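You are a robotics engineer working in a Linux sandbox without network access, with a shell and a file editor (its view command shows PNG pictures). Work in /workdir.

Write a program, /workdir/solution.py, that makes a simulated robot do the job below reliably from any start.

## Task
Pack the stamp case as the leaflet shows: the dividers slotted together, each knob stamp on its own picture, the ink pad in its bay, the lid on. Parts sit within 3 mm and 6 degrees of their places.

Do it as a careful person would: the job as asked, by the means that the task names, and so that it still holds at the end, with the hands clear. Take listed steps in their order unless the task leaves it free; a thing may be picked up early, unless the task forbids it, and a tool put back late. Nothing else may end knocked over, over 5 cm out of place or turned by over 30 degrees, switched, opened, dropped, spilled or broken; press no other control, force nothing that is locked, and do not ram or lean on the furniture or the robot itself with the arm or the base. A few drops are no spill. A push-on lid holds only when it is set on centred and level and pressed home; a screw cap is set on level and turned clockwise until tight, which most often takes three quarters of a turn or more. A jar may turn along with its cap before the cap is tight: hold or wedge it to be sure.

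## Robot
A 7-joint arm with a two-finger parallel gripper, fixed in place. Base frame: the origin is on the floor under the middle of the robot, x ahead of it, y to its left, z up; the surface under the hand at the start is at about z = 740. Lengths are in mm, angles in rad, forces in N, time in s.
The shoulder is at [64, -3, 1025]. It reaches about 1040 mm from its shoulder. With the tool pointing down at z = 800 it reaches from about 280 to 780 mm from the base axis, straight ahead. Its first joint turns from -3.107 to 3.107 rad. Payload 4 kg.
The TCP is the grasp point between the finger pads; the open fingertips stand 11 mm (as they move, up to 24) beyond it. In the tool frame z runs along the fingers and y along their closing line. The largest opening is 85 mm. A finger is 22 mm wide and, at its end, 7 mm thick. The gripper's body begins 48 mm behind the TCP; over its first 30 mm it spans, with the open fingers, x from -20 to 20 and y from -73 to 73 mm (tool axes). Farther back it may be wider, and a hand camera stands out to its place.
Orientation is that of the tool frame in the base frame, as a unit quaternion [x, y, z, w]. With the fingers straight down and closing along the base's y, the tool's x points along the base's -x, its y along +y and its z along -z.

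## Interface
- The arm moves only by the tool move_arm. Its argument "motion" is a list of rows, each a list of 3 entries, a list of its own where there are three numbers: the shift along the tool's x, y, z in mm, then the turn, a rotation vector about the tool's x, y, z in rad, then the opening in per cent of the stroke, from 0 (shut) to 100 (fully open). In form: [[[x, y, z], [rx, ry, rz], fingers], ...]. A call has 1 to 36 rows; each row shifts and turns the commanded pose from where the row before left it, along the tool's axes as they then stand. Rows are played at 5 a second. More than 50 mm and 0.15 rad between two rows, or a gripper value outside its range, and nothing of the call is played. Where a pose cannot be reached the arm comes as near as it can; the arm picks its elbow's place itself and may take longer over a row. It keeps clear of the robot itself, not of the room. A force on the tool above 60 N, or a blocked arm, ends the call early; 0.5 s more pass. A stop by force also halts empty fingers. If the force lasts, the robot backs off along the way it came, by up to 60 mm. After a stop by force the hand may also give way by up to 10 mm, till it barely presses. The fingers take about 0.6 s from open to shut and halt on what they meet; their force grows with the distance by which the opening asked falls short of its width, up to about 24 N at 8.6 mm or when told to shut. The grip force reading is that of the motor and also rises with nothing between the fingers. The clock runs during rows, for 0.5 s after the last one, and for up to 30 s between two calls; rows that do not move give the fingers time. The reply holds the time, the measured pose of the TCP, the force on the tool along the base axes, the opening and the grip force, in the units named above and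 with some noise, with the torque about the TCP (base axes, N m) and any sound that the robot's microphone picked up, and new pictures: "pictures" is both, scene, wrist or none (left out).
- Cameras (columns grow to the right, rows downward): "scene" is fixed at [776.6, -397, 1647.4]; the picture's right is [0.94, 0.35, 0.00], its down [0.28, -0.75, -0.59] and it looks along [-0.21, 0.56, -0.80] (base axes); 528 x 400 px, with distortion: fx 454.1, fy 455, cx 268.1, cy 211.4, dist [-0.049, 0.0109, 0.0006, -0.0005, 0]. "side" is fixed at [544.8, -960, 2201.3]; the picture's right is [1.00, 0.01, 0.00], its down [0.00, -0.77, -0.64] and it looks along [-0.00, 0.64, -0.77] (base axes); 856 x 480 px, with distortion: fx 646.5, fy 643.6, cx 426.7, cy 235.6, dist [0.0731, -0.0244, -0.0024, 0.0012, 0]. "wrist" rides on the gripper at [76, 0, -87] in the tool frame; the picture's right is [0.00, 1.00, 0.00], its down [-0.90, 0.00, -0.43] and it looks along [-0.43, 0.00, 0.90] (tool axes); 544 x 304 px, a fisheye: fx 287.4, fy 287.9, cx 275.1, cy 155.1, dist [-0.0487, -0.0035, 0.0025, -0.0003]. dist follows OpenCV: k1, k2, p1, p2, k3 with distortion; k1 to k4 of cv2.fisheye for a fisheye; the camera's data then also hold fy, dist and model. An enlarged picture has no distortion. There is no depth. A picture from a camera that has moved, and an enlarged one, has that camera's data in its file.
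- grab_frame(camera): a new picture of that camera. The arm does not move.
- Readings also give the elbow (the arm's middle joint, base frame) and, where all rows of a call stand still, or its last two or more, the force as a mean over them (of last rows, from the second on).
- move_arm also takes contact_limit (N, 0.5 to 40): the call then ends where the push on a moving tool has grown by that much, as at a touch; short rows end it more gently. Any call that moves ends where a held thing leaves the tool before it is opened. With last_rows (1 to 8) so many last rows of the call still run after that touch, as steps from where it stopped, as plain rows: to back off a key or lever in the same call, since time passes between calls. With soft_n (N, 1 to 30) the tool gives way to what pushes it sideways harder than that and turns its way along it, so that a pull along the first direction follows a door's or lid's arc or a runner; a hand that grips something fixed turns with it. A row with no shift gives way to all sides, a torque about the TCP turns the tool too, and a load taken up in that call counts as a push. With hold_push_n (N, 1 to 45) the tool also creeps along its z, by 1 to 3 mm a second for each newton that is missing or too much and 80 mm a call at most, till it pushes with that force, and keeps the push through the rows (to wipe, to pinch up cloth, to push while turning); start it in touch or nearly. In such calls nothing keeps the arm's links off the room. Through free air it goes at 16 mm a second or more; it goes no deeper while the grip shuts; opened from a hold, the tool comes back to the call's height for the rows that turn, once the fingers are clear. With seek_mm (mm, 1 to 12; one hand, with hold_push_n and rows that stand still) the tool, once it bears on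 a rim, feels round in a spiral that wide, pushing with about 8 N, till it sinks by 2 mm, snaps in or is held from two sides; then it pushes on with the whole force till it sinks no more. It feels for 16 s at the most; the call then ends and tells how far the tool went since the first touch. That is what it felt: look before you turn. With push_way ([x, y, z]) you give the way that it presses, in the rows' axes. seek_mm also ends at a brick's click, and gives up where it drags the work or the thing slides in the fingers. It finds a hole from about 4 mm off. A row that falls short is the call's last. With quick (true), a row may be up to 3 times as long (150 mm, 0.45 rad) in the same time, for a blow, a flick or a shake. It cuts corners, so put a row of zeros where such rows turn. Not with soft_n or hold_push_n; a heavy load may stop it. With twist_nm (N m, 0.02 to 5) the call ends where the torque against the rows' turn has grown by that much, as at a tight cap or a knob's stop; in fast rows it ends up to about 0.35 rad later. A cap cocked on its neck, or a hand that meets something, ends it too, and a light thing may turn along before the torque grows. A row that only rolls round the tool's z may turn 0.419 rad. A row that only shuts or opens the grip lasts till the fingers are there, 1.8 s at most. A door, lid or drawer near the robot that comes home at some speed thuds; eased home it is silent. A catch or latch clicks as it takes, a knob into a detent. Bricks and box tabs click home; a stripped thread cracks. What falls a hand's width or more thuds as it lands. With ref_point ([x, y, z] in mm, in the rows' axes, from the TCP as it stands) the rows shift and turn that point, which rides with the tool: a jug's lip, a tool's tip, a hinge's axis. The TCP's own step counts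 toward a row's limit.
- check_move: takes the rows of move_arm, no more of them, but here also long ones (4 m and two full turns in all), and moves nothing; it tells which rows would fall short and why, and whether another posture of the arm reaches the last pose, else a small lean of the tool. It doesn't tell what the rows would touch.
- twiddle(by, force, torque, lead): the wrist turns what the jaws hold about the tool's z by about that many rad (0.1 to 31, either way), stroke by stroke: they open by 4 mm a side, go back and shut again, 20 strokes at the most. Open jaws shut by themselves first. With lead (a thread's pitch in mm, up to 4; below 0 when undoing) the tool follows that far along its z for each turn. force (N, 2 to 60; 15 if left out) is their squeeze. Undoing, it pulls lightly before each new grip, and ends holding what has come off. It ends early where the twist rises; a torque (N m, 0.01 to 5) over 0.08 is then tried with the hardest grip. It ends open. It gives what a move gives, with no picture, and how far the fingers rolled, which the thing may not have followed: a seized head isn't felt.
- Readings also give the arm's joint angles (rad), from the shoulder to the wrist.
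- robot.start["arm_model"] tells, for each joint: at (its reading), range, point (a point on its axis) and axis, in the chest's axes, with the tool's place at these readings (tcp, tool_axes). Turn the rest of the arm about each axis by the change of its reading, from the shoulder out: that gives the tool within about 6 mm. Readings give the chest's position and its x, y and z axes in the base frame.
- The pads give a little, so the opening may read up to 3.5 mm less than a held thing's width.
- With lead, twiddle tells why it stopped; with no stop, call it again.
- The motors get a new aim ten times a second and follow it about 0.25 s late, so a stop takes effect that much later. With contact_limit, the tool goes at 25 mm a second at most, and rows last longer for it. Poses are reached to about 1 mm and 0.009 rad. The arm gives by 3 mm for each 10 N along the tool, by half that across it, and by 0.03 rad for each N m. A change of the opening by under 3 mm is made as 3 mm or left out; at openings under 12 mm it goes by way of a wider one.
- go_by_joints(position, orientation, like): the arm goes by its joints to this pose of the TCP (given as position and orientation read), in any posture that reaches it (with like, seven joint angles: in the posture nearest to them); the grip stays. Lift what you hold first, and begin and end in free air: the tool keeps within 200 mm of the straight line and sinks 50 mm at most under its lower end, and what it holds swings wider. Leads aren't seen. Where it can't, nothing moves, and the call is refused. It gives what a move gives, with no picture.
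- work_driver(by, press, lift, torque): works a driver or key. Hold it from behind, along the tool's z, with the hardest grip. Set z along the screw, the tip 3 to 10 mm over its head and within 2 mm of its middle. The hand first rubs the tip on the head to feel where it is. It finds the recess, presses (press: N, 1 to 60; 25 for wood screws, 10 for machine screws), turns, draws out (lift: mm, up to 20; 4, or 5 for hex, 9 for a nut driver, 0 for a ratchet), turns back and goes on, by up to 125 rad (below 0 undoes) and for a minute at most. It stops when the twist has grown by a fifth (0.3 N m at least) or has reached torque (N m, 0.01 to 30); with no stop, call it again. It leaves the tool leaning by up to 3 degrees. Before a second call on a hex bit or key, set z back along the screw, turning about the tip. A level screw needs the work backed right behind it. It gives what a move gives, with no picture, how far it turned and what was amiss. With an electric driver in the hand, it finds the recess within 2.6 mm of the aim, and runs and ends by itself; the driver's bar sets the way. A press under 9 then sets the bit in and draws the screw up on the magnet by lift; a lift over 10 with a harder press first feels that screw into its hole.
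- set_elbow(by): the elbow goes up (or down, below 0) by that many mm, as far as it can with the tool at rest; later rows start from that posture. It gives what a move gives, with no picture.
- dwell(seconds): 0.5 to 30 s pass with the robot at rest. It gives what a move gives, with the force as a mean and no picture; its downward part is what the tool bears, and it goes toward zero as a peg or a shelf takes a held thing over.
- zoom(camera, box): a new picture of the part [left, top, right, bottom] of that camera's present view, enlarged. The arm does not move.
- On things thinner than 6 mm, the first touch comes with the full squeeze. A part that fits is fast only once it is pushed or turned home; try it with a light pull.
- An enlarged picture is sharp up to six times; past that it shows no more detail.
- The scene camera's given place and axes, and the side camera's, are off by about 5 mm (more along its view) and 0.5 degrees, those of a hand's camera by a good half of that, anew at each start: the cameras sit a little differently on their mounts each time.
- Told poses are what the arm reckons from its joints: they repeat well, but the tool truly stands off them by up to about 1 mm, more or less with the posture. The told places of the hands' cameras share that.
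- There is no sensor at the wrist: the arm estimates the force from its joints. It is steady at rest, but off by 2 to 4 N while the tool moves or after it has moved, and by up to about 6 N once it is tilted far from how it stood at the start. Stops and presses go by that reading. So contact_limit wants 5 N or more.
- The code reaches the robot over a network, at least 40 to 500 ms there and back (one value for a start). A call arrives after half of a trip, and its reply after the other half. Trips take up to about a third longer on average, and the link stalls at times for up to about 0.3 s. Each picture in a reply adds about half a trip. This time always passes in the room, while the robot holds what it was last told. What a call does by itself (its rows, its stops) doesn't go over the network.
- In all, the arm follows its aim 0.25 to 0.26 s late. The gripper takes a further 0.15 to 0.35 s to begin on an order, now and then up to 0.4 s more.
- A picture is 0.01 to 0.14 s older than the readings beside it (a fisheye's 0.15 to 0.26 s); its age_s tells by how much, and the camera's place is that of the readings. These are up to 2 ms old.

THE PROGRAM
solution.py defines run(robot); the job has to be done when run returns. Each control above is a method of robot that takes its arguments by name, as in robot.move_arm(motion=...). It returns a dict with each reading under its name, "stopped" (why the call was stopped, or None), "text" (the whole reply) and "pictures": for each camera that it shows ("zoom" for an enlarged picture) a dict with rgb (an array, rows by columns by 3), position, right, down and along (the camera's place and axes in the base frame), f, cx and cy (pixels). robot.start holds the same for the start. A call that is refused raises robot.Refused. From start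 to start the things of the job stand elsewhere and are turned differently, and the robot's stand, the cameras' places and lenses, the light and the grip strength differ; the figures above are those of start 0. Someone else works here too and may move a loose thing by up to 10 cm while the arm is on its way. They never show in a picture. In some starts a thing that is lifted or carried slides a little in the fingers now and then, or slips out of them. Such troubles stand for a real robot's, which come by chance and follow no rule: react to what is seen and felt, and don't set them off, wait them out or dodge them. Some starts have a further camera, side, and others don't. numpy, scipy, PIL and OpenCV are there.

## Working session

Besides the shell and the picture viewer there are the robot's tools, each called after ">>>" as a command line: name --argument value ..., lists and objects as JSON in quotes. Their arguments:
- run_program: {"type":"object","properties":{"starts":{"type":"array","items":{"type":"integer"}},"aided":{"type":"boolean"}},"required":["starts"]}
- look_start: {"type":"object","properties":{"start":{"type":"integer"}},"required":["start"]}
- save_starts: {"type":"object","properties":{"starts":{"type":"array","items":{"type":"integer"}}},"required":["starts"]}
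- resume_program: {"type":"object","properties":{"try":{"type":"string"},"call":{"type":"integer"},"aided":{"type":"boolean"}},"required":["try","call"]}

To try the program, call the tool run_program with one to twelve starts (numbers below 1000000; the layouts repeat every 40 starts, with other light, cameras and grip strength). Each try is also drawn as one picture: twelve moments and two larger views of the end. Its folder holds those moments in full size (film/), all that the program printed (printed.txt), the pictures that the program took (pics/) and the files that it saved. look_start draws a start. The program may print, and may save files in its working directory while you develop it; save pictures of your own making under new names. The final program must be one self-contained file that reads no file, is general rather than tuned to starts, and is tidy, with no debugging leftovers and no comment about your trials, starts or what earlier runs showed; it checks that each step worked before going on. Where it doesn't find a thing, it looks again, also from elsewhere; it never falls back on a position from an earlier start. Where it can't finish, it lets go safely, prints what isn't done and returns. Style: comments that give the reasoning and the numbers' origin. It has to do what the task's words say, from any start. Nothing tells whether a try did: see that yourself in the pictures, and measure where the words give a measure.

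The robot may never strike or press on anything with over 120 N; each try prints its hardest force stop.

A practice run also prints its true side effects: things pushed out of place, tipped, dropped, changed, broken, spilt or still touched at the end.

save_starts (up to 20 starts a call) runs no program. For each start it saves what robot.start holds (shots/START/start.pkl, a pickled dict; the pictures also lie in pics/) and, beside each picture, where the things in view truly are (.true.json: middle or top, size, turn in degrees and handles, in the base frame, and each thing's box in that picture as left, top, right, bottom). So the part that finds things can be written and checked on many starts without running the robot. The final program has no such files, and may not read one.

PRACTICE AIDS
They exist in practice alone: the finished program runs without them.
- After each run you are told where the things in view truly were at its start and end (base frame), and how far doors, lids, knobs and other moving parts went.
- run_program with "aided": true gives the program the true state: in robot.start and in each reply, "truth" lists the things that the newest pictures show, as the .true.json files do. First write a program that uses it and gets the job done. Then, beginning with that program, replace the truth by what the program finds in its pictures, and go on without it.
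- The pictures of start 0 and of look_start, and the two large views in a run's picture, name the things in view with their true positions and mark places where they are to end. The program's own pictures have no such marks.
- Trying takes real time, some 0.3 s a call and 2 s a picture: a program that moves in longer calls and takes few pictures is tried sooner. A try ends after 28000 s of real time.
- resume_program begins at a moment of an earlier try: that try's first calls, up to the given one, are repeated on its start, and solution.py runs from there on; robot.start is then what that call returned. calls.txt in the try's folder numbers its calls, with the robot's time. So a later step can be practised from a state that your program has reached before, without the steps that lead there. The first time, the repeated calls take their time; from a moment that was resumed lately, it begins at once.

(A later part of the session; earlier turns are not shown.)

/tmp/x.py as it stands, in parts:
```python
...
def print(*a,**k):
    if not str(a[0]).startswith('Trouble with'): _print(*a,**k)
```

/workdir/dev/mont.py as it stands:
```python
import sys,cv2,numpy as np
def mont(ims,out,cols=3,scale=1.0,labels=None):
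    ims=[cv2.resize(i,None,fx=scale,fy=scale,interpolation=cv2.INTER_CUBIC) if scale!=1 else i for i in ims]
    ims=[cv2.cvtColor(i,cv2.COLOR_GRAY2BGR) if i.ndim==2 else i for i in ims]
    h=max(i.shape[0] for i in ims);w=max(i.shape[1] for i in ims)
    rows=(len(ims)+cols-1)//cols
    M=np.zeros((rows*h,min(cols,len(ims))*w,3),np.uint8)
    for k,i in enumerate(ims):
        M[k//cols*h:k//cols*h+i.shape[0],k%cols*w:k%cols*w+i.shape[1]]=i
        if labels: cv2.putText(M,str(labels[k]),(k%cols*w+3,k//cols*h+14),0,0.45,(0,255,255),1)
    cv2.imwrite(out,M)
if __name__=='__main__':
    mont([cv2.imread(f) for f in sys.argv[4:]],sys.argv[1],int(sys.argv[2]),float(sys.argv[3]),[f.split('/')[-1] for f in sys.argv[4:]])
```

View /workdir/v/last_042.jpg

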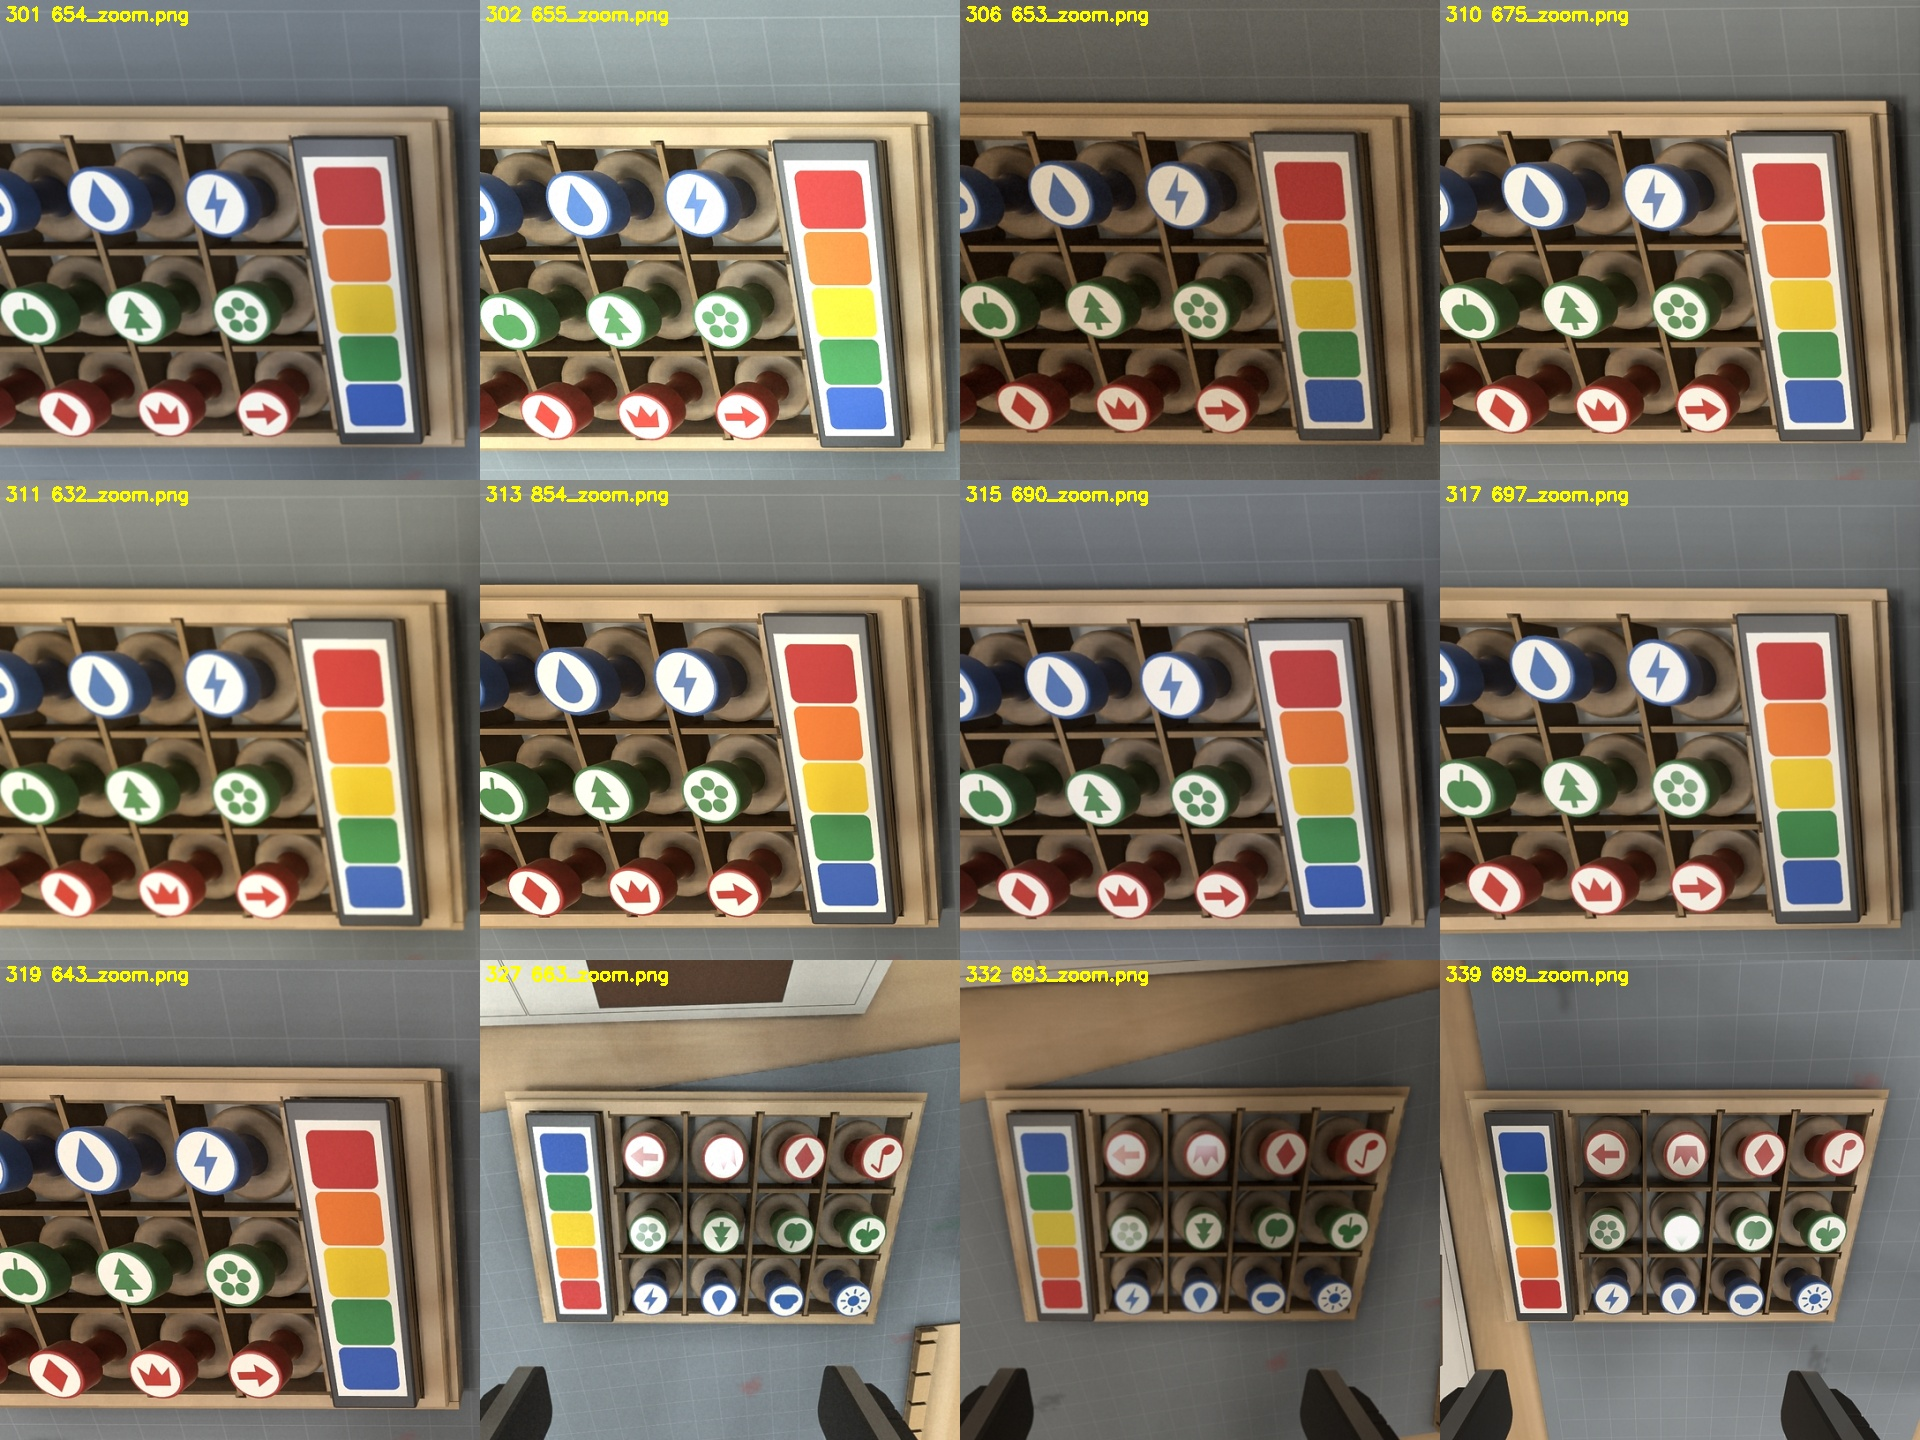

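View /workdir/v/ends_042.jpg

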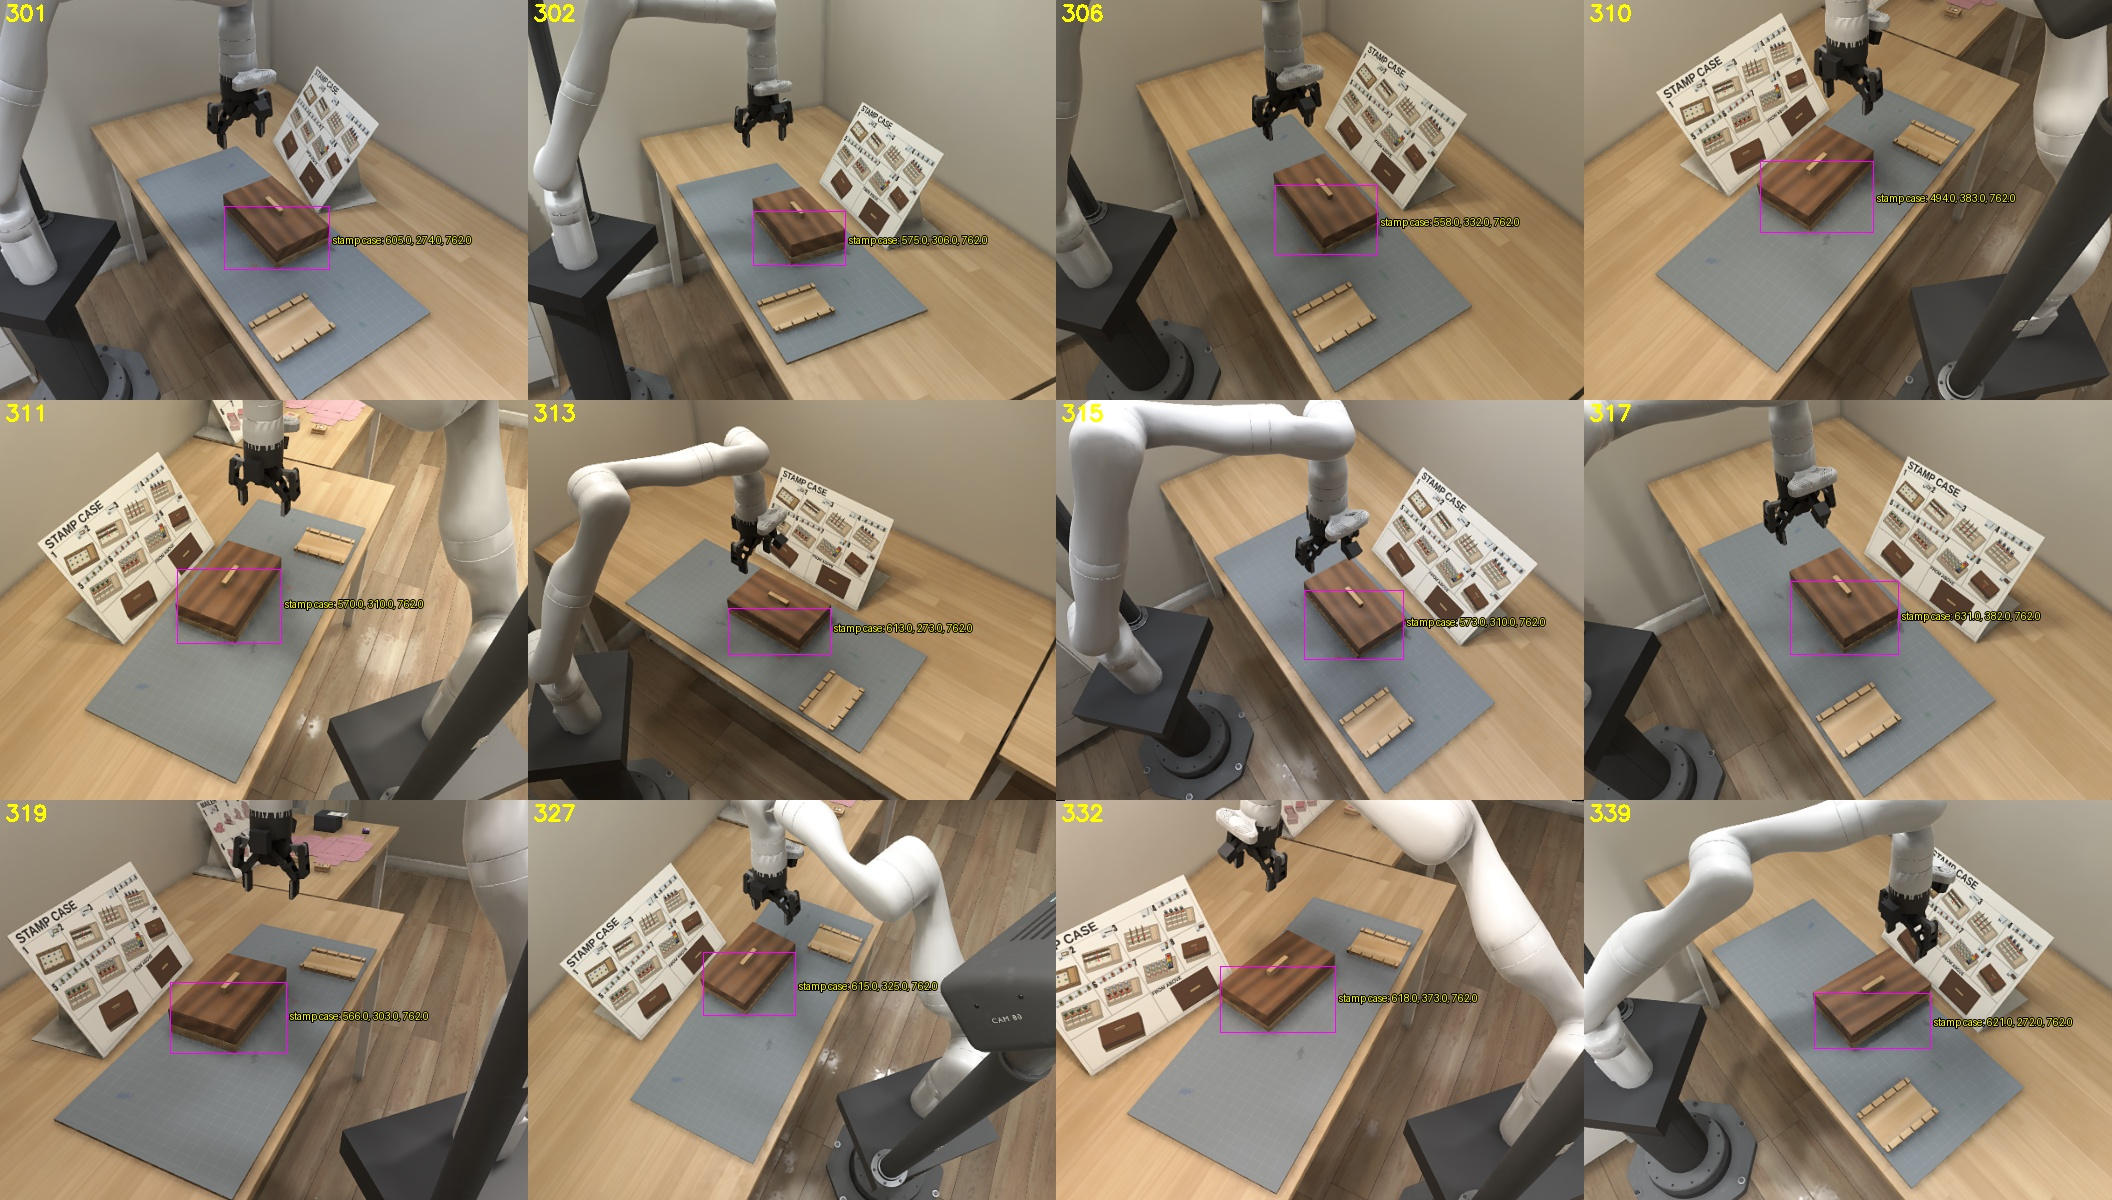

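```bash
cd /workdir && cat > dev/measure.py <<'E'
"""Offsets of the listed parts from their places, from a run's true end positions (stdin: start, then x y turn of case, 5 dividers, 10 stamps)."""
import sys, numpy as np
G=-26.9
cells=[(G+46*(c-1.5),46*(1-r)) for r in range(3) for c in range(4)][:10]
sym=[45,360,360,360,360,360,360,72,360,180]
for line in sys.stdin:
    v=list(map(float,line.split()))
    if not v: continue
    a=np.array(v[1:]).reshape(-1,3); assert len(a)==16,len(a)
    c,t=a[0,:2],np.radians(a[0,2]); R=np.array([[np.cos(t),-np.sin(t)],[np.sin(t),np.cos(t)]])
    p=(a[1:,:2]-c)@R; d=a[1:,2]-a[0,2]
    w=lambda x,s:(x+s/2)%s-s/2
    div=[min(np.hypot(*(p[k]-h)) for h in ([(G,23),(G,-23)] if k<2 else [(G-46,0),(G,0),(G+46,0)])) for k in range(5)]
    da=[abs(w(d[k]-(0 if k<2 else 90),180)) for k in range(5)]
    st=np.hypot(*(p[5:]-cells).T); sa=[abs(w(x,s)) for x,s in zip(d[5:],sym)]
    print(int(v[0]),'dividers %.1f mm %d deg; stamps %.1f mm (#%d) %d deg'%(max(div),max(da),st.max(),st.argmax(),max(sa)), 'mean', np.round((p[5:]-cells).mean(0),1))
E
python dev/measure.py <<'E'
301 605 274 -45 569 277 -45 602 310 -45 618 261 -135 586 294 -135 553 326 -135 570 375 -44 602 342 -45 635 310 -45 666 277 -43 537 341 -45 570 309 -43 602 277 -45 635 245 172 504 310 -45 537 277 -45
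302 575 306 -45 540 309 -45 573 341 -45 589 292 -135 557 325 -135 524 358 -135 541 406 -45 573 374 -47 606 342 -45 639 309 -46 507 373 -46 540 341 -44 573 309 -45 605 276 170 475 342 -44 508 309 -45
306 558 332 -46 522 335 -45 555 368 -45 572 319 -136 538 351 -135 506 385 -135 524 433 179 555 400 -46 589 368 -45 621 335 -47 491 402 -45 523 368 -44 556 335 -46 587 303 99 458 369 -45 490 336 -45
310 494 383 -45 459 386 -45 492 418 -45 508 370 -135 475 402 -135 443 435 -135 460 484 134 491 451 -46 524 419 -46 557 385 -45 427 452 -46 460 417 -46 492 386 -45 524 352 98 395 420 -45 427 386 -45
311 570 310 -45 535 313 -45 568 345 -45 584 297 -135 551 329 -135 519 362 -135 534 411 -44 567 378 -46 600 345 -46 633 312 -45 502 378 -45 535 346 -45 568 313 -45 600 280 99 469 345 -45 502 313 -45
313 613 273 -44 578 276 -44 610 309 -44 627 260 -134 594 292 -134 561 325 -134 577 374 135 609 342 -44 642 309 -45 675 276 -45 545 341 -45 577 309 -44 610 277 -45 643 244 171 512 308 -43 545 276 136
315 573 310 -44 538 313 -44 570 346 -44 586 298 -134 554 329 -134 521 361 -134 537 410 -44 569 377 -44 602 346 -43 635 314 -44 505 377 -45 538 346 -44 571 313 -44 603 281 99 473 344 -44 506 313 -44
317 631 382 -46 596 386 -46 629 418 -46 644 368 -136 612 402 -136 580 435 -136 596 484 134 629 451 -47 662 419 -45 693 385 -46 564 451 -46 597 418 -47 628 386 -46 660 352 98 531 419 -45 564 386 -46
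319 566 303 -45 531 306 -45 564 339 -45 580 290 -135 547 323 -135 514 355 -135 531 405 -179 564 371 -45 596 340 -45 629 307 -45 498 371 -45 532 338 -45 564 306 -44 596 273 26 466 339 -45 498 306 -45
327 615 325 127 650 317 -53 613 289 -53 603 340 -143 632 303 -143 659 267 -143 637 221 128 609 257 128 582 293 127 554 331 127 674 248 127 646 285 127 618 322 127 590 358 -88 710 276 128 683 312 127
332 618 373 124 651 363 -56 613 337 -56 607 389 -146 632 350 -146 658 312 -146 632 267 124 607 305 124 582 344 124 555 382 124 671 293 123 646 331 122 621 369 124 593 407 -164 710 317 125 684 356 124
339 621 272 44 617 237 -136 585 270 -136 635 286 -46 601 254 -46 568 221 -46 520 239 41 552 272 44 587 303 44 620 334 43 551 206 43 585 238 43 618 269 44 653 301 -173 584 172 44 617 204 -137
E
python - <<'E'
import re
for s in (313,311):
    L=[l.split(None,3) for l in open(f'/workdir/runs/042_start{s}/calls.txt')]
    out=''
    for l in L:
        k=l[3].strip()
        out+= 'z' if k.startswith('zoom') else ('m' if k=='move_arm' else '['+l[0]+':'+k[:40]+']')
    out=re.sub(r'm{4,}',lambda m:'(%d)'%len(m.group()),out)
    out=re.sub(r'(mz){3,}',lambda m:'<%d>'%(len(m.group())//2),out)
    print(s,out,'\n')
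E
```

```text
301 dividers 1.0 mm 0 deg; stamps 1.3 mm (#3) 2 deg mean [-0.3  0.1]
302 dividers 1.0 mm 0 deg; stamps 1.7 mm (#3) 2 deg mean [0.5 0.6]
306 dividers 1.5 mm 1 deg; stamps 1.5 mm (#3) 2 deg mean [-0.5  0.3]
310 dividers 0.8 mm 0 deg; stamps 2.2 mm (#8) 1 deg mean [0.4 0.6]
311 dividers 0.8 mm 0 deg; stamps 1.0 mm (#3) 1 deg mean [-0.   0.1]
313 dividers 1.4 mm 0 deg; stamps 1.7 mm (#4) 1 deg mean [-0.6  0.7]
315 dividers 1.5 mm 0 deg; stamps 1.7 mm (#9) 1 deg mean [0.1 0.6]
317 dividers 0.7 mm 0 deg; stamps 2.3 mm (#2) 1 deg mean [-0.6  0.4]
319 dividers 1.0 mm 0 deg; stamps 1.7 mm (#2) 1 deg mean [-0.1  0.7]
327 dividers 1.0 mm 0 deg; stamps 1.8 mm (#2) 1 deg mean [-0.8 -0.5]
332 dividers 1.3 mm 0 deg; stamps 2.2 mm (#8) 2 deg mean [-0.4  0.8]
339 dividers 0.9 mm 0 deg; stamps 1.9 mm (#1) 3 deg mean [0.2 0.1]
313 [1:go_by_joints]<14>m<7>m[46:set_elbow]z<3>m<9>m<6>mmz(5)zz(16)zz(12)zz(27)zz(9)zmzzm<4>mmz(5)zz(12)zmzz<4>mmz(6)zz(10)zmzz<4>mmz(5)zz(6)zmzz<4>mmz(5)zz(13)zmzzmzmzzmzmzzmmzmz(6)zz(7)zzmzmz(6)zz(6)zzmzmz(5)zz(7)zzmzmz(6)zz(7)zzmzzmz(6)zz(8)zzmzmz(6)zz(6)zzmzmmz(5)zz(7)zzmzmz(5)zz(7)zzmmzmz(7)zz(8)zzmzmz(6)zz(8)zzmzmz(5)zz(9)zzmmzmz(6)zz(8)zz<3>(7)zz(8)zmzzmzmmzmzzmzzmzzmzzmzzmzzmzzmzzmzzmzzmzzmzzmzmzzmz(5)[649:set_elbow]z(6)zmzmz(16)zmzmzzmzzmzzmzzmzzmzzmzzmzzmzzmzzmzzmzzmzmzzmz(5)z(9)zmzmz(13)zmzmmzzmzzmzzmzzmzzmzzmzzmzzmzzmzzmzzmzzmzmzzmz(5)z(8)zmz 

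311 [1:go_by_joints]<9>m<4>m<8>m[47:set_elbow]z<18>mmz(7)zz(10)zmzz<4>mmz(6)zz(9)zmzz<4>mmz(6)zz(11)zmzz<4>mmmz(5)zz(9)zmzzmzm<3>mmz(7)zz(7)zmzzmzmzzmzmzzmzmmz(7)zz(7)zzmzmz(6)zz(9)zzmmzmz(5)zz(7)zzmzmz(6)zz(8)zzmzmz(6)zz(8)zzmzmz(5)zz(8)zzmzmmz(5)zz(6)zzmmzmz(6)zz(7)zzmzmz(5)zz(7)zzmzmz(5)zz(9)zzmzmmz(5)zz(8)zzmzmz(7)zz(7)zzmzmzmmz(6)zz(8)zmzz<3>zmzzmzzmzzmzzmzzmzzmzzmzzmzzmzzmzzmzmzzmz(5)z(6)zmz 
```

```bash
cd /workdir && ls runs/042_start313/pics | sort -n | awk -F_ '$1>670' | tr '\n' ' ' | head -c 2500; echo; sed -n '640,690p' runs/042_start313/calls.txt | tr '\n' ';'; cat dev/hooks.py | head -70
```

```text
672_zoom.json 672_zoom.png 673_zoom.json 673_zoom.png 675_zoom.json 675_zoom.png 676_zoom.json 676_zoom.png 678_zoom.json 678_zoom.png 679_zoom.json 679_zoom.png 681_zoom.json 681_zoom.png 682_zoom.json 682_zoom.png 684_zoom.json 684_zoom.png 685_zoom.json 685_zoom.png 687_zoom.json 687_zoom.png 689_zoom.json 689_zoom.png 690_zoom.json 690_zoom.png 692_zoom.json 692_zoom.png 700_zoom.json 700_zoom.png 707_zoom.json 707_zoom.png 709_zoom.json 709_zoom.png 711_zoom.json 711_zoom.png 729_zoom.json 729_zoom.png 731_zoom.json 731_zoom.png 733_zoom.json 733_zoom.png 734_zoom.json 734_zoom.png 736_zoom.json 736_zoom.png 737_zoom.json 737_zoom.png 739_zoom.json 739_zoom.png 740_zoom.json 740_zoom.png 742_zoom.json 742_zoom.png 743_zoom.json 743_zoom.png 745_zoom.json 745_zoom.png 746_zoom.json 746_zoom.png 748_zoom.json 748_zoom.png 749_zoom.json 749_zoom.png 751_zoom.json 751_zoom.png 752_zoom.json 752_zoom.png 754_zoom.json 754_zoom.png 755_zoom.json 755_zoom.png 757_zoom.json 757_zoom.png 758_zoom.json 758_zoom.png 760_zoom.json 760_zoom.png 761_zoom.json 761_zoom.png 763_zoom.json 763_zoom.png 764_zoom.json 764_zoom.png 766_zoom.json 766_zoom.png 767_zoom.json 767_zoom.png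 769_zoom.json 769_zoom.png 771_zoom.json 771_zoom.png 772_zoom.json 772_zoom.png 774_zoom.json 774_zoom.png 781_zoom.json 781_zoom.png 791_zoom.json 791_zoom.png 793_zoom.json 793_zoom.png 795_zoom.json 795_zoom.png 809_zoom.json 809_zoom.png 811_zoom.json 811_zoom.png 814_zoom.json 814_zoom.png 815_zoom.json 815_zoom.png 817_zoom.json 817_zoom.png 818_zoom.json 818_zoom.png 821_zoom.json 821_zoom.png 822_zoom.json 822_zoom.png 824_zoom.json 824_zoom.png 825_zoom.json 825_zoom.png 827_zoom.json 827_zoom.png 828_zoom.json 828_zoom.png 830_zoom.json 830_zoom.png 831_zoom.json 831_zoom.png 833_zoom.json 833_zoom.png 834_zoom.json 834_zoom.png 836_zoom.json 836_zoom.png 837_zoom.json 837_zoom.png 839_zoom.json 839_zoom.png 840_zoom.json 840_zoom.png 842_zoom.json 842_zoom.png 843_zoom.json 843_zoom.png 845_zoom.json 845_zoom.png 846_zoom.json 846_zoom.png 848_zoom.json 848_zoom.png 849_zoom.json 849_zoom.png 851_zoom.json 851_zoom.png 853_zoom.json 853_zoom.png 854_zoom.json 854_zoom.png 856_zoom.json 856_zoom.png 862_zoom.json 862_zoom.png 871_zoom.json 871_zoom.png 873_zoom.json 873_zoom.png 
640 1057.0 s zoom;641 1057.6 s zoom;642 1061.4 s move_arm;643 1061.5 s zoom;644 1062.6 s move_arm;645 1064.3 s move_arm;646 1065.7 s move_arm;647 1067.7 s move_arm;648 1073.4 s move_arm;649 1075.4 s set_elbow;650 1075.5 s zoom;651 1076.7 s move_arm;652 1079.0 s move_arm;653 1082.9 s move_arm;654 1084.3 s move_arm;655 1085.5 s move_arm;656 1088.4 s move_arm;657 1088.5 s zoom;658 1091.0 s move_arm;659 1091.2 s zoom;660 1095.0 s move_arm;661 1095.2 s zoom;662 1096.2 s move_arm;663 1097.0 s move_arm;664 1098.6 s move_arm;665 1100.1 s move_arm;666 1102.1 s move_arm;667 1107.6 s move_arm;668 1108.8 s move_arm;669 1109.8 s move_arm;670 1113.9 s move_arm;671 1114.8 s move_arm;672 1115.7 s move_arm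;673 1117.8 s move_arm;674 1120.0 s move_arm;675 1121.2 s move_arm;676 1124.0 s move_arm;677 1125.2 s move_arm;678 1125.3 s zoom;679 1128.1 s move_arm;680 1128.2 s zoom;681 1133.7 s move_arm;682 1133.8 s zoom;683 1134.3 s zoom;684 1136.0 s move_arm;685 1136.1 s zoom;686 1136.7 s zoom;687 1138.4 s move_arm;688 1138.5 s zoom;689 1139.2 s zoom;690 1140.9 s move_arm;
import pickle as _pk, traceback as _tb
np.set_printoptions(suppress=True,precision=2,linewidth=200)
DEV={};_views=[];_log=[]
def six(a,b): return '['+' '.join('%.1f'%v for v in between(a,b)[:3])+' |'+''.join(' %.0f'%(v*1e3) for v in between(a,b)[3:])+']'
def show(p): return None if p is None else '[%.1f %.1f %.1f | yaw %.1f tilt %.1f]'%(*p[:3,3],np.degrees(yaw_of(p)),np.degrees(tilt_of(p)))
def log(*a):
    with open('log.txt','a') as f: print('c%d v%d'%(DEV.get('n',0),len(_views)-1),*[round(x,2) if isinstance(x,float) else x for x in a],file=f)
_vi=View.__init__
def _init(s,picture,mount,tool,opening):
    _views.append((dict(picture,rgb=cv2.imencode('.jpg',picture['rgb'],[1,97,cv2.IMWRITE_JPEG_SAMPLING_FACTOR,cv2.IMWRITE_JPEG_SAMPLING_FACTOR_444])[1]),mount,tool,opening));_vi(s,picture,mount,tool,opening)
View.__init__=_init
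class _Count:
    def __init__(s,r): s._r=r
    def __getattr__(s,k):
        f=getattr(s._r,k)
        if k in('start','Refused'): return f
        def g(**kw):
            DEV['n']=DEV.get('n',0)+1;r=f(**kw)
            if r.get('truth'): DEV['truth']=r['truth']
            for l in r['text'].split('\n'):
                if 'sound' in l or 'heard' in l: log('   SOUND',l)
            return r
        return g
_run=run
def run(robot):
    try: _run(_Count(robot))
    except Exception: log(_tb.format_exc());print(_tb.format_exc()[-600:])
    _pk.dump(_views,open('views.pkl','wb'));_pk.dump(DEV.get('keep'),open('keep.pkl','wb'))
```

```bash
cd /workdir && python - <<'E'
import cv2,numpy as np
t=[]
for n in (692,700,707,709,711,729,781,791,793,862,871,873):
    im=cv2.imread(f'runs/042_start313/pics/{n}_zoom.png'); im=cv2.resize(im,(480,480),interpolation=cv2.INTER_AREA)
    cv2.putText(im,str(n),(5,20),0,.7,(0,255,255),2); t.append(im)
cv2.imwrite('v/a.jpg',np.vstack([np.hstack(t[i:i+4]) for i in (0,4,8)]))
E
cat dev/load.py; cat dev/cardof.py
```

```text
import sys,glob,pickle,json,time;sys.path.insert(0,'/workdir/dev')
from mont import mont
for _f in sorted(glob.glob('/workdir/src/*.py')): exec(compile(open(_f).read(),_f,'exec'))
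np.set_printoptions(suppress=True,precision=2,linewidth=170)
def old(d,mount=np.eye(4)):
    return {p['tag']:View(p,mount,frame(p['tR'],p['tp']),p['grip']) for p in pickle.load(open(d+'/pics.pkl','rb')) if 'dist' not in p}
def draw(view,items,im=None):
    im=np.uint8(view.rgb[:,:,::-1]).copy() if im is None else im
    for shape,pose in items:
        W=carry(pose,shape.points);ok=view.sees(W)&~hidden(shape.points,carry(inverse(pose),view.eye),shape.solids)
        for u,v in np.round(view.project(W[ok])).astype(int): im[v,u]=(255,0,255)
    return im
def truth(i):
    T={}
    for f in sorted(glob.glob(f'/workdir/shots/{i%40}/pics/*.true.json')):
        for t in json.load(open(f))['things']: T[(t['name'],tuple(t['centre']))]=t
    return list(T.values())
def six(a,b): return '['+' '.join('%.1f'%v for v in between(a,b)[:3])+' |'+''.join(' %.0f'%(v*1e3) for v in between(a,b)[3:])+']'
def show(p): return '[%.1f %.1f %.1f | yaw %.1f tilt %.1f]'%(*p[:3,3],np.degrees(yaw_of(p)),np.degrees(tilt_of(p)))
DEV={}
def log(*a):
    if DEV.get('verbose'): print(*a)
def views(d):
    return [View(dict(p,rgb=cv2.imdecode(p['rgb'],1)),m,t,o) for p,m,t,o in pickle.load(open(d+'/views.pkl','rb'))]
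def crop(view,items,centre,half=40,k=6):
    c=np.round(view.project(np.array(centre,float))).astype(int)
    M=np.array([[k,0,-k*(c[0]-half)],[0,k,-k*(c[1]-half)]],float)
    im=cv2.warpAffine(np.uint8(np.clip(view.rgb[:,:,::-1]*1.3,0,255)),M,(2*half*k,2*half*k),flags=cv2.INTER_CUBIC)
    for shape,pose in items:
        W=carry(pose,shape.points);ok=view.sees(W)&~hidden(shape.points,carry(inverse(pose),view.eye),shape.solids)
        for u,v in (view.project(W[ok])-c+half)*k: cv2.circle(im,(int(round(u)),int(round(v))),1,(255,0,255),-1)
    return im
def P(x,y,z,yaw): return shift(x,y,z)@turn(z=np.radians(yaw))
def mkjob():
    j=Job.__new__(Job)
    class R: start=pickle.load(open('/workdir/shots/0/start.pkl','rb'))
    j.__init__(R);return j
def drawfit(view,shape,pose,reach=.5,k=1.5):
    im=cv2.resize(np.uint8(view.rgb[:,:,::-1]),None,fx=k,fy=k)
    s=EdgeScan(view,shape,pose,1.5)
    if len(s.index):
        o=s.nearest(reach)
        for (u,v),e in zip(view.project(carry(pose,shape.points[s.index])),o):
            cv2.circle(im,(int((u+.5)*k),int((v+.5)*k)),1,(0,255,0) if abs(e)<1.5*max(.6,.26*s.scale) else (0,255,255) if abs(e)<3 else (255,0,255),-1)
    return im
def cardof(V,first=14,n=8):
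    for v in V: v.remount(np.eye(4))
    case = search(V[:7], CASE, RIM_Z, check_case)[0]
    vs=V[first:first+n]
    mount,case,mis=calibrate(vs,calibrate(vs,case)[1]);DEV['mis']=mis
    for v in V: v.remount(mount)
    card=Card();card.learn(vs,case);return mount,case,card
```

View /workdir/v/a.jpg

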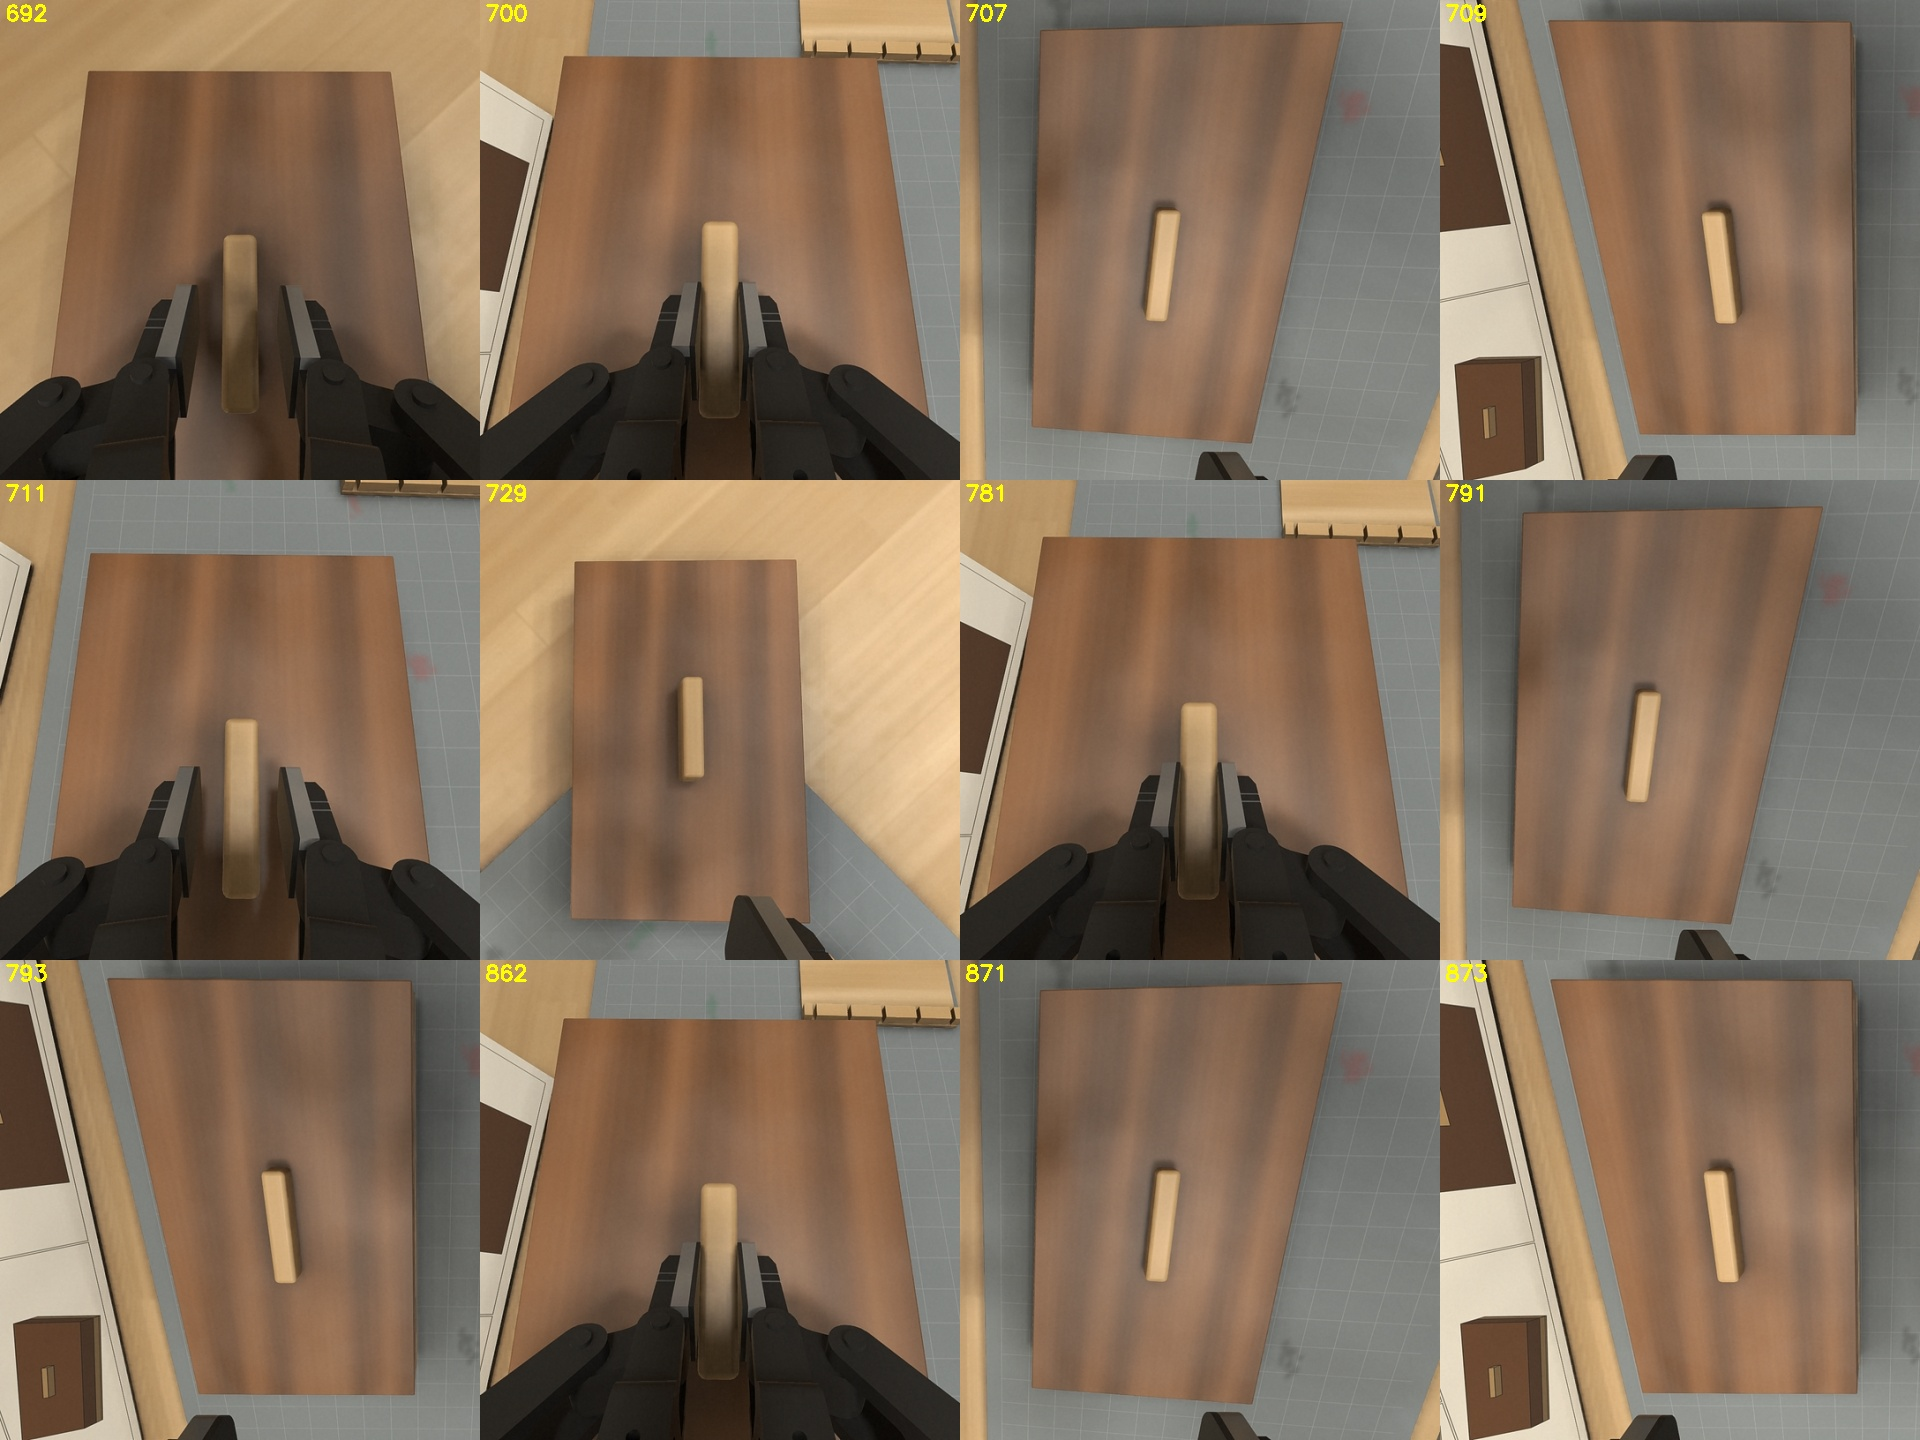

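```bash
cd /workdir && cat runs/042_start313/pics/707_zoom.json | head -c 700; echo; sed -n '/^class View/,/^def slide_to_edges/p' src/2_vision.py | head -190; grep -n "LID" src/1_parts.py
```

```text
{"position": [695.7, 261.1, 1157.8], "right": [-0.6925, -0.7073, -0.1423], "down": [-0.6975, 0.606, 0.3825], "along": [-0.1843, 0.3642, -0.9129], "f": 571.0, "cx": 59.9, "cy": 410.0, "age_s": 0.196}
class View:
    """An enlarged (so undistorted) picture, with the hand's place when it was taken."""

    def __init__(self, picture, mount, tool, opening):
        self.rgb = np.asarray(picture["rgb"], np.float32)
        self.size = np.array(self.rgb.shape[1::-1])
        self.f = picture["f"]
        self.centre = np.array([picture["cx"], picture["cy"]])
        self.told = camera_pose(picture)
        self.tool = tool
        self.screens = [(tool, gripper_solids(opening))]
        self.remount(mount)

    def remount(self, mount):
        """Corrects the camera's told place by the error of its mount."""
        self.pose = self.told @ mount
        self.eye = self.pose[:3, 3]

    def project(self, points):
        local = (points - self.eye) @ self.pose[:3, :3]
        return self.centre + self.f * local[..., :2] / np.maximum(local[..., 2:], 1.0)

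    def rays(self, pixels):
        flat = (np.asarray(pixels, float) - self.centre) / self.f
        return unit(np.concatenate([flat, np.ones_like(flat[..., :1])], -1) @ self.pose[:3, :3].T)

    def on_level(self, pixels, z):
        rays = self.rays(pixels)
        return self.eye + rays * (z - self.eye[2]) / np.minimum(rays[..., 2:], -0.05)

    def sample(self, pixels):
        pixels = np.asarray(pixels, np.float32)
        return cv2.remap(self.rgb, pixels[..., 0], pixels[..., 1], cv2.INTER_LINEAR,
                         borderMode=cv2.BORDER_REPLICATE)

    def colours(self, points):
        return self.sample(self.project(points)[None])[0]

    def sees(self, points):
        """Which points are in the picture, and not behind the gripper or what it holds."""
        pixels = self.project(points)
        seen = ((pixels > 3) & (pixels < self.size - 4)).all(1)
        for pose, solids in self.screens:
            seen &= ~hidden(carry(inverse(pose), points), carry(inverse(pose), self.eye), solids)
        return seen

    def open_pixels(self):
        """Where the picture shows the table rather than the hand, in blocks of 4 x 4 pixels."""
        grid = np.mgrid[:self.size[1]:4, :self.size[0]:4][::-1] + 1.5
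        seen = self.sees(self.eye + 300 * self.rays(grid.reshape(2, -1).T)).reshape(grid.shape[1:])
        return np.kron(seen, np.ones((4, 4), bool))[:self.size[1], :self.size[0]]

    def paint_out(self, pose, solids):
        """Takes a held part out of the picture, with 2 mm to spare. Its outline would otherwise be
        taken for an edge of what lies behind it."""
        self.screens.append((pose, [solid + [[-2], [2]] for solid in solids]))
        _, nearest = ndimage.distance_transform_edt(~self.open_pixels(), return_indices=True)
        self.rgb = self.rgb[tuple(nearest)]

    def flat(self, pose, half, step):
        """The xy plane of a pose, seen square on: columns run along x and rows along y."""
        count = int(round(half / step))
        plane = (inverse(self.pose) @ pose @ shift(-count * step, -count * step))[:3, [0, 1, 3]]
        lens = np.array([[self.f, 0, self.centre[0]], [0, self.f, self.centre[1]], [0, 0, 1]])
        return cv2.warpPerspective(
            self.rgb, lens @ plane @ np.diag([step, step, 1.0]), (2 * count + 1,) * 2,
            flags=cv2.INTER_LINEAR | cv2.WARP_INVERSE_MAP)


# ---------------------------------------------------------------------------- edge fitting

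EDGE_FLOOR = 0.025      # least change of colour per pixel, as a share of brightness: above grain


class EdgeScan:
    """How strongly the picture changes across each visible edge point of a shape."""

    def __init__(self, view, shape, pose, reach):
        seen = view.sees(carry(pose, shape.points))
        seen &= ~hidden(shape.points, carry(inverse(pose), view.eye), shape.solids)
        self.index = np.flatnonzero(seen)
        if not seen.any():
            return
        local, way, bright = np.split(shape.edges[seen], [3, 6], axis=1)
        pixels = view.project(carry(pose, local))
        along = unit(view.project(carry(pose, local + 0.1 * way)) - pixels)
        left = along[:, ::-1] * [1, -1]
        # Pixels by which each point moves across its edge for each of the pose's six changes.
        self.slope = np.column_stack([
            ((view.project(carry(pose @ nudge(change), local)) - pixels) * left).sum(1) / 1e-4
            for change in np.eye(6) * 1e-4])
        self.scale = view.f / np.median(carry(inverse(view.pose) @ pose, local)[:, 2])
        count = int(2 * max(reach * self.scale, 2.0)) + 5
        self.offsets = np.arange(-count, count + 1) * 0.5
        across = pixels[:, None] + self.offsets[:, None] * left[:, None]
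        colour = np.mean([view.sample(across + k * along[:, None]) for k in np.arange(-1.5, 2)], 0)
        change = 2 * ndimage.gaussian_filter1d(colour, 1.4, axis=1, order=1, mode="nearest")
        self.change = norm(change) * ((bright == 0) | (change.sum(2) > 0))
        self.strength = self.change / (norm(colour) + 40)

    def nearest(self, reach):
        """For each point, the offset in pixels to the likeliest edge; NaN where there is none."""
        before, here, after = self.change[:, :-2], self.change[:, 1:-1], self.change[:, 2:]
        strength, offsets = self.strength[:, 1:-1], self.offsets[1:-1]
        merit = ((here >= before) & (here > after) & (strength > EDGE_FLOOR)) * np.sqrt(strength)
        merit = merit * np.exp(-(offsets / max(reach * self.scale, 2.0)) ** 2)
        best = np.arange(len(merit)), merit.argmax(1)
        bend = np.minimum(before[best] - 2 * here[best] + after[best], -1e-6)
        summit = offsets[best[1]] + 0.25 * (before[best] - after[best]) / bend
        return np.where(merit[best] > 0, summit, np.nan)


def scan_edges(views, shape, pose, reach):
    scans = [EdgeScan(view, shape, pose, reach) for view in views]
    return [scan for scan in scans if len(scan.index)]


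def slide_to_edges(views, shape, pose, reach, lengthwise=1.0):
146:CARD_Z, LEDGE_Z, LID_Z, RIM_Z = 5.0, 22.0, 22.5, 31.0
219:LID_HEIGHT, HANDLE_HALF, HANDLE_TOP = 40.0, (35.0, 6.9), 58.6
220:LID = Shape([rectangle(*CASE_HALF, LID_HEIGHT), rectangle(*CASE_HALF, 0),
221:             rectangle(*HANDLE_HALF, HANDLE_TOP), rectangle(*HANDLE_HALF, LID_HEIGHT)],
222:            [block(*CASE_HALF, 0, LID_HEIGHT), block(*HANDLE_HALF, LID_HEIGHT, HANDLE_TOP)])
```

```bash
cd /workdir && grep -h "OFF lid" runs/03[6-9]*/log.txt runs/04*/log.txt | cut -d' ' -f5- | tr '\n' ' '
```

```text
 OFF lid [-1.1 0.4 0.1 | -5 -0 0]  OFF lid [0.6 -0.8 0.8 | -10 -1 0]  OFF lid [-0.5 -1.2 -0.9 | -5 -1 1]  OFF lid [-0.2 0.4 -0.2 | 9 -0 -1]  OFF lid [-0.0 -0.1 0.9 | -0 0 0]  OFF lid [0.8 0.6 0.5 | -0 0 1]  OFF lid [-0.1 -0.4 0.5 | 4 2 0]  OFF lid [0.8 0.4 -1.2 | -4 -3 -0]  OFF lid [28.9 14.4 21.4 | -120 123 -161]  OFF lid [-0.6 0.4 0.9 | -1 2 -1]  OFF lid [49.6 7.8 5.3 | -142 97 -34]  OFF lid [0.1 -1.3 -0.0 | -4 -2 -0]  OFF lid [10.5 20.9 13.9 | -305 87 32]  OFF lid [0.4 0.4 0.1 | 3 -3 -1]  OFF lid [-0.0 -0.7 0.2 | -3 2 -2]  OFF lid [0.8 0.7 1.0 | 2 -1 -1]  OFF lid [0.1 0.6 0.4 | 4 -1 -2]  OFF lid [-0.5 -1.3 0.2 | -4 4 -2]  OFF lid [1.0 -0.2 0.1 | 17 1 0]  OFF lid [0.2 -0.7 0.8 | -3 0 -0]  OFF lid [0.6 0.0 0.8 | -3 -3 -0]  OFF lid [-0.0 -0.7 -0.0 | -2 6 -1]  OFF lid [0.8 0.4 0.7 | -2 -0 -1]  OFF lid [-0.4 0.9 0.3 | -2 -4 0]  OFF lid [0.4 0.4 0.8 | 8 1 0]  OFF lid [0.4 -0.5 0.9 | 7 -1 2]  OFF lid [-0.3 0.4 0.8 | 3 -2 -1]  OFF lid [-0.2 1.1 0.6 | 9 8 1]  OFF lid [-0.2 -0.3 0.0 | -2 3 -1]  OFF lid [-0.1 0.6 0.7 | 6 -2 -2]  OFF lid [0.8 0.7 -0.1 | 3 -4 -1]  OFF lid [-0.1 0.7 0.3 | 5 -2 -2]  OFF lid [-1.4 0.2 -0.7 | -1 4 2]  OFF lid [-1.1 -0.6 -0.5 | -7 -3 0]  OFF lid [-0.9 -0.2 -0.4 | -1 1 -2]  OFF lid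 [-0.8 -0.6 0.4 | -6 2 -1]  OFF lid [-0.1 -0.7 0.4 | -1 -1 0]  OFF lid [0.2 0.2 0.2 | -3 1 -2] 
```

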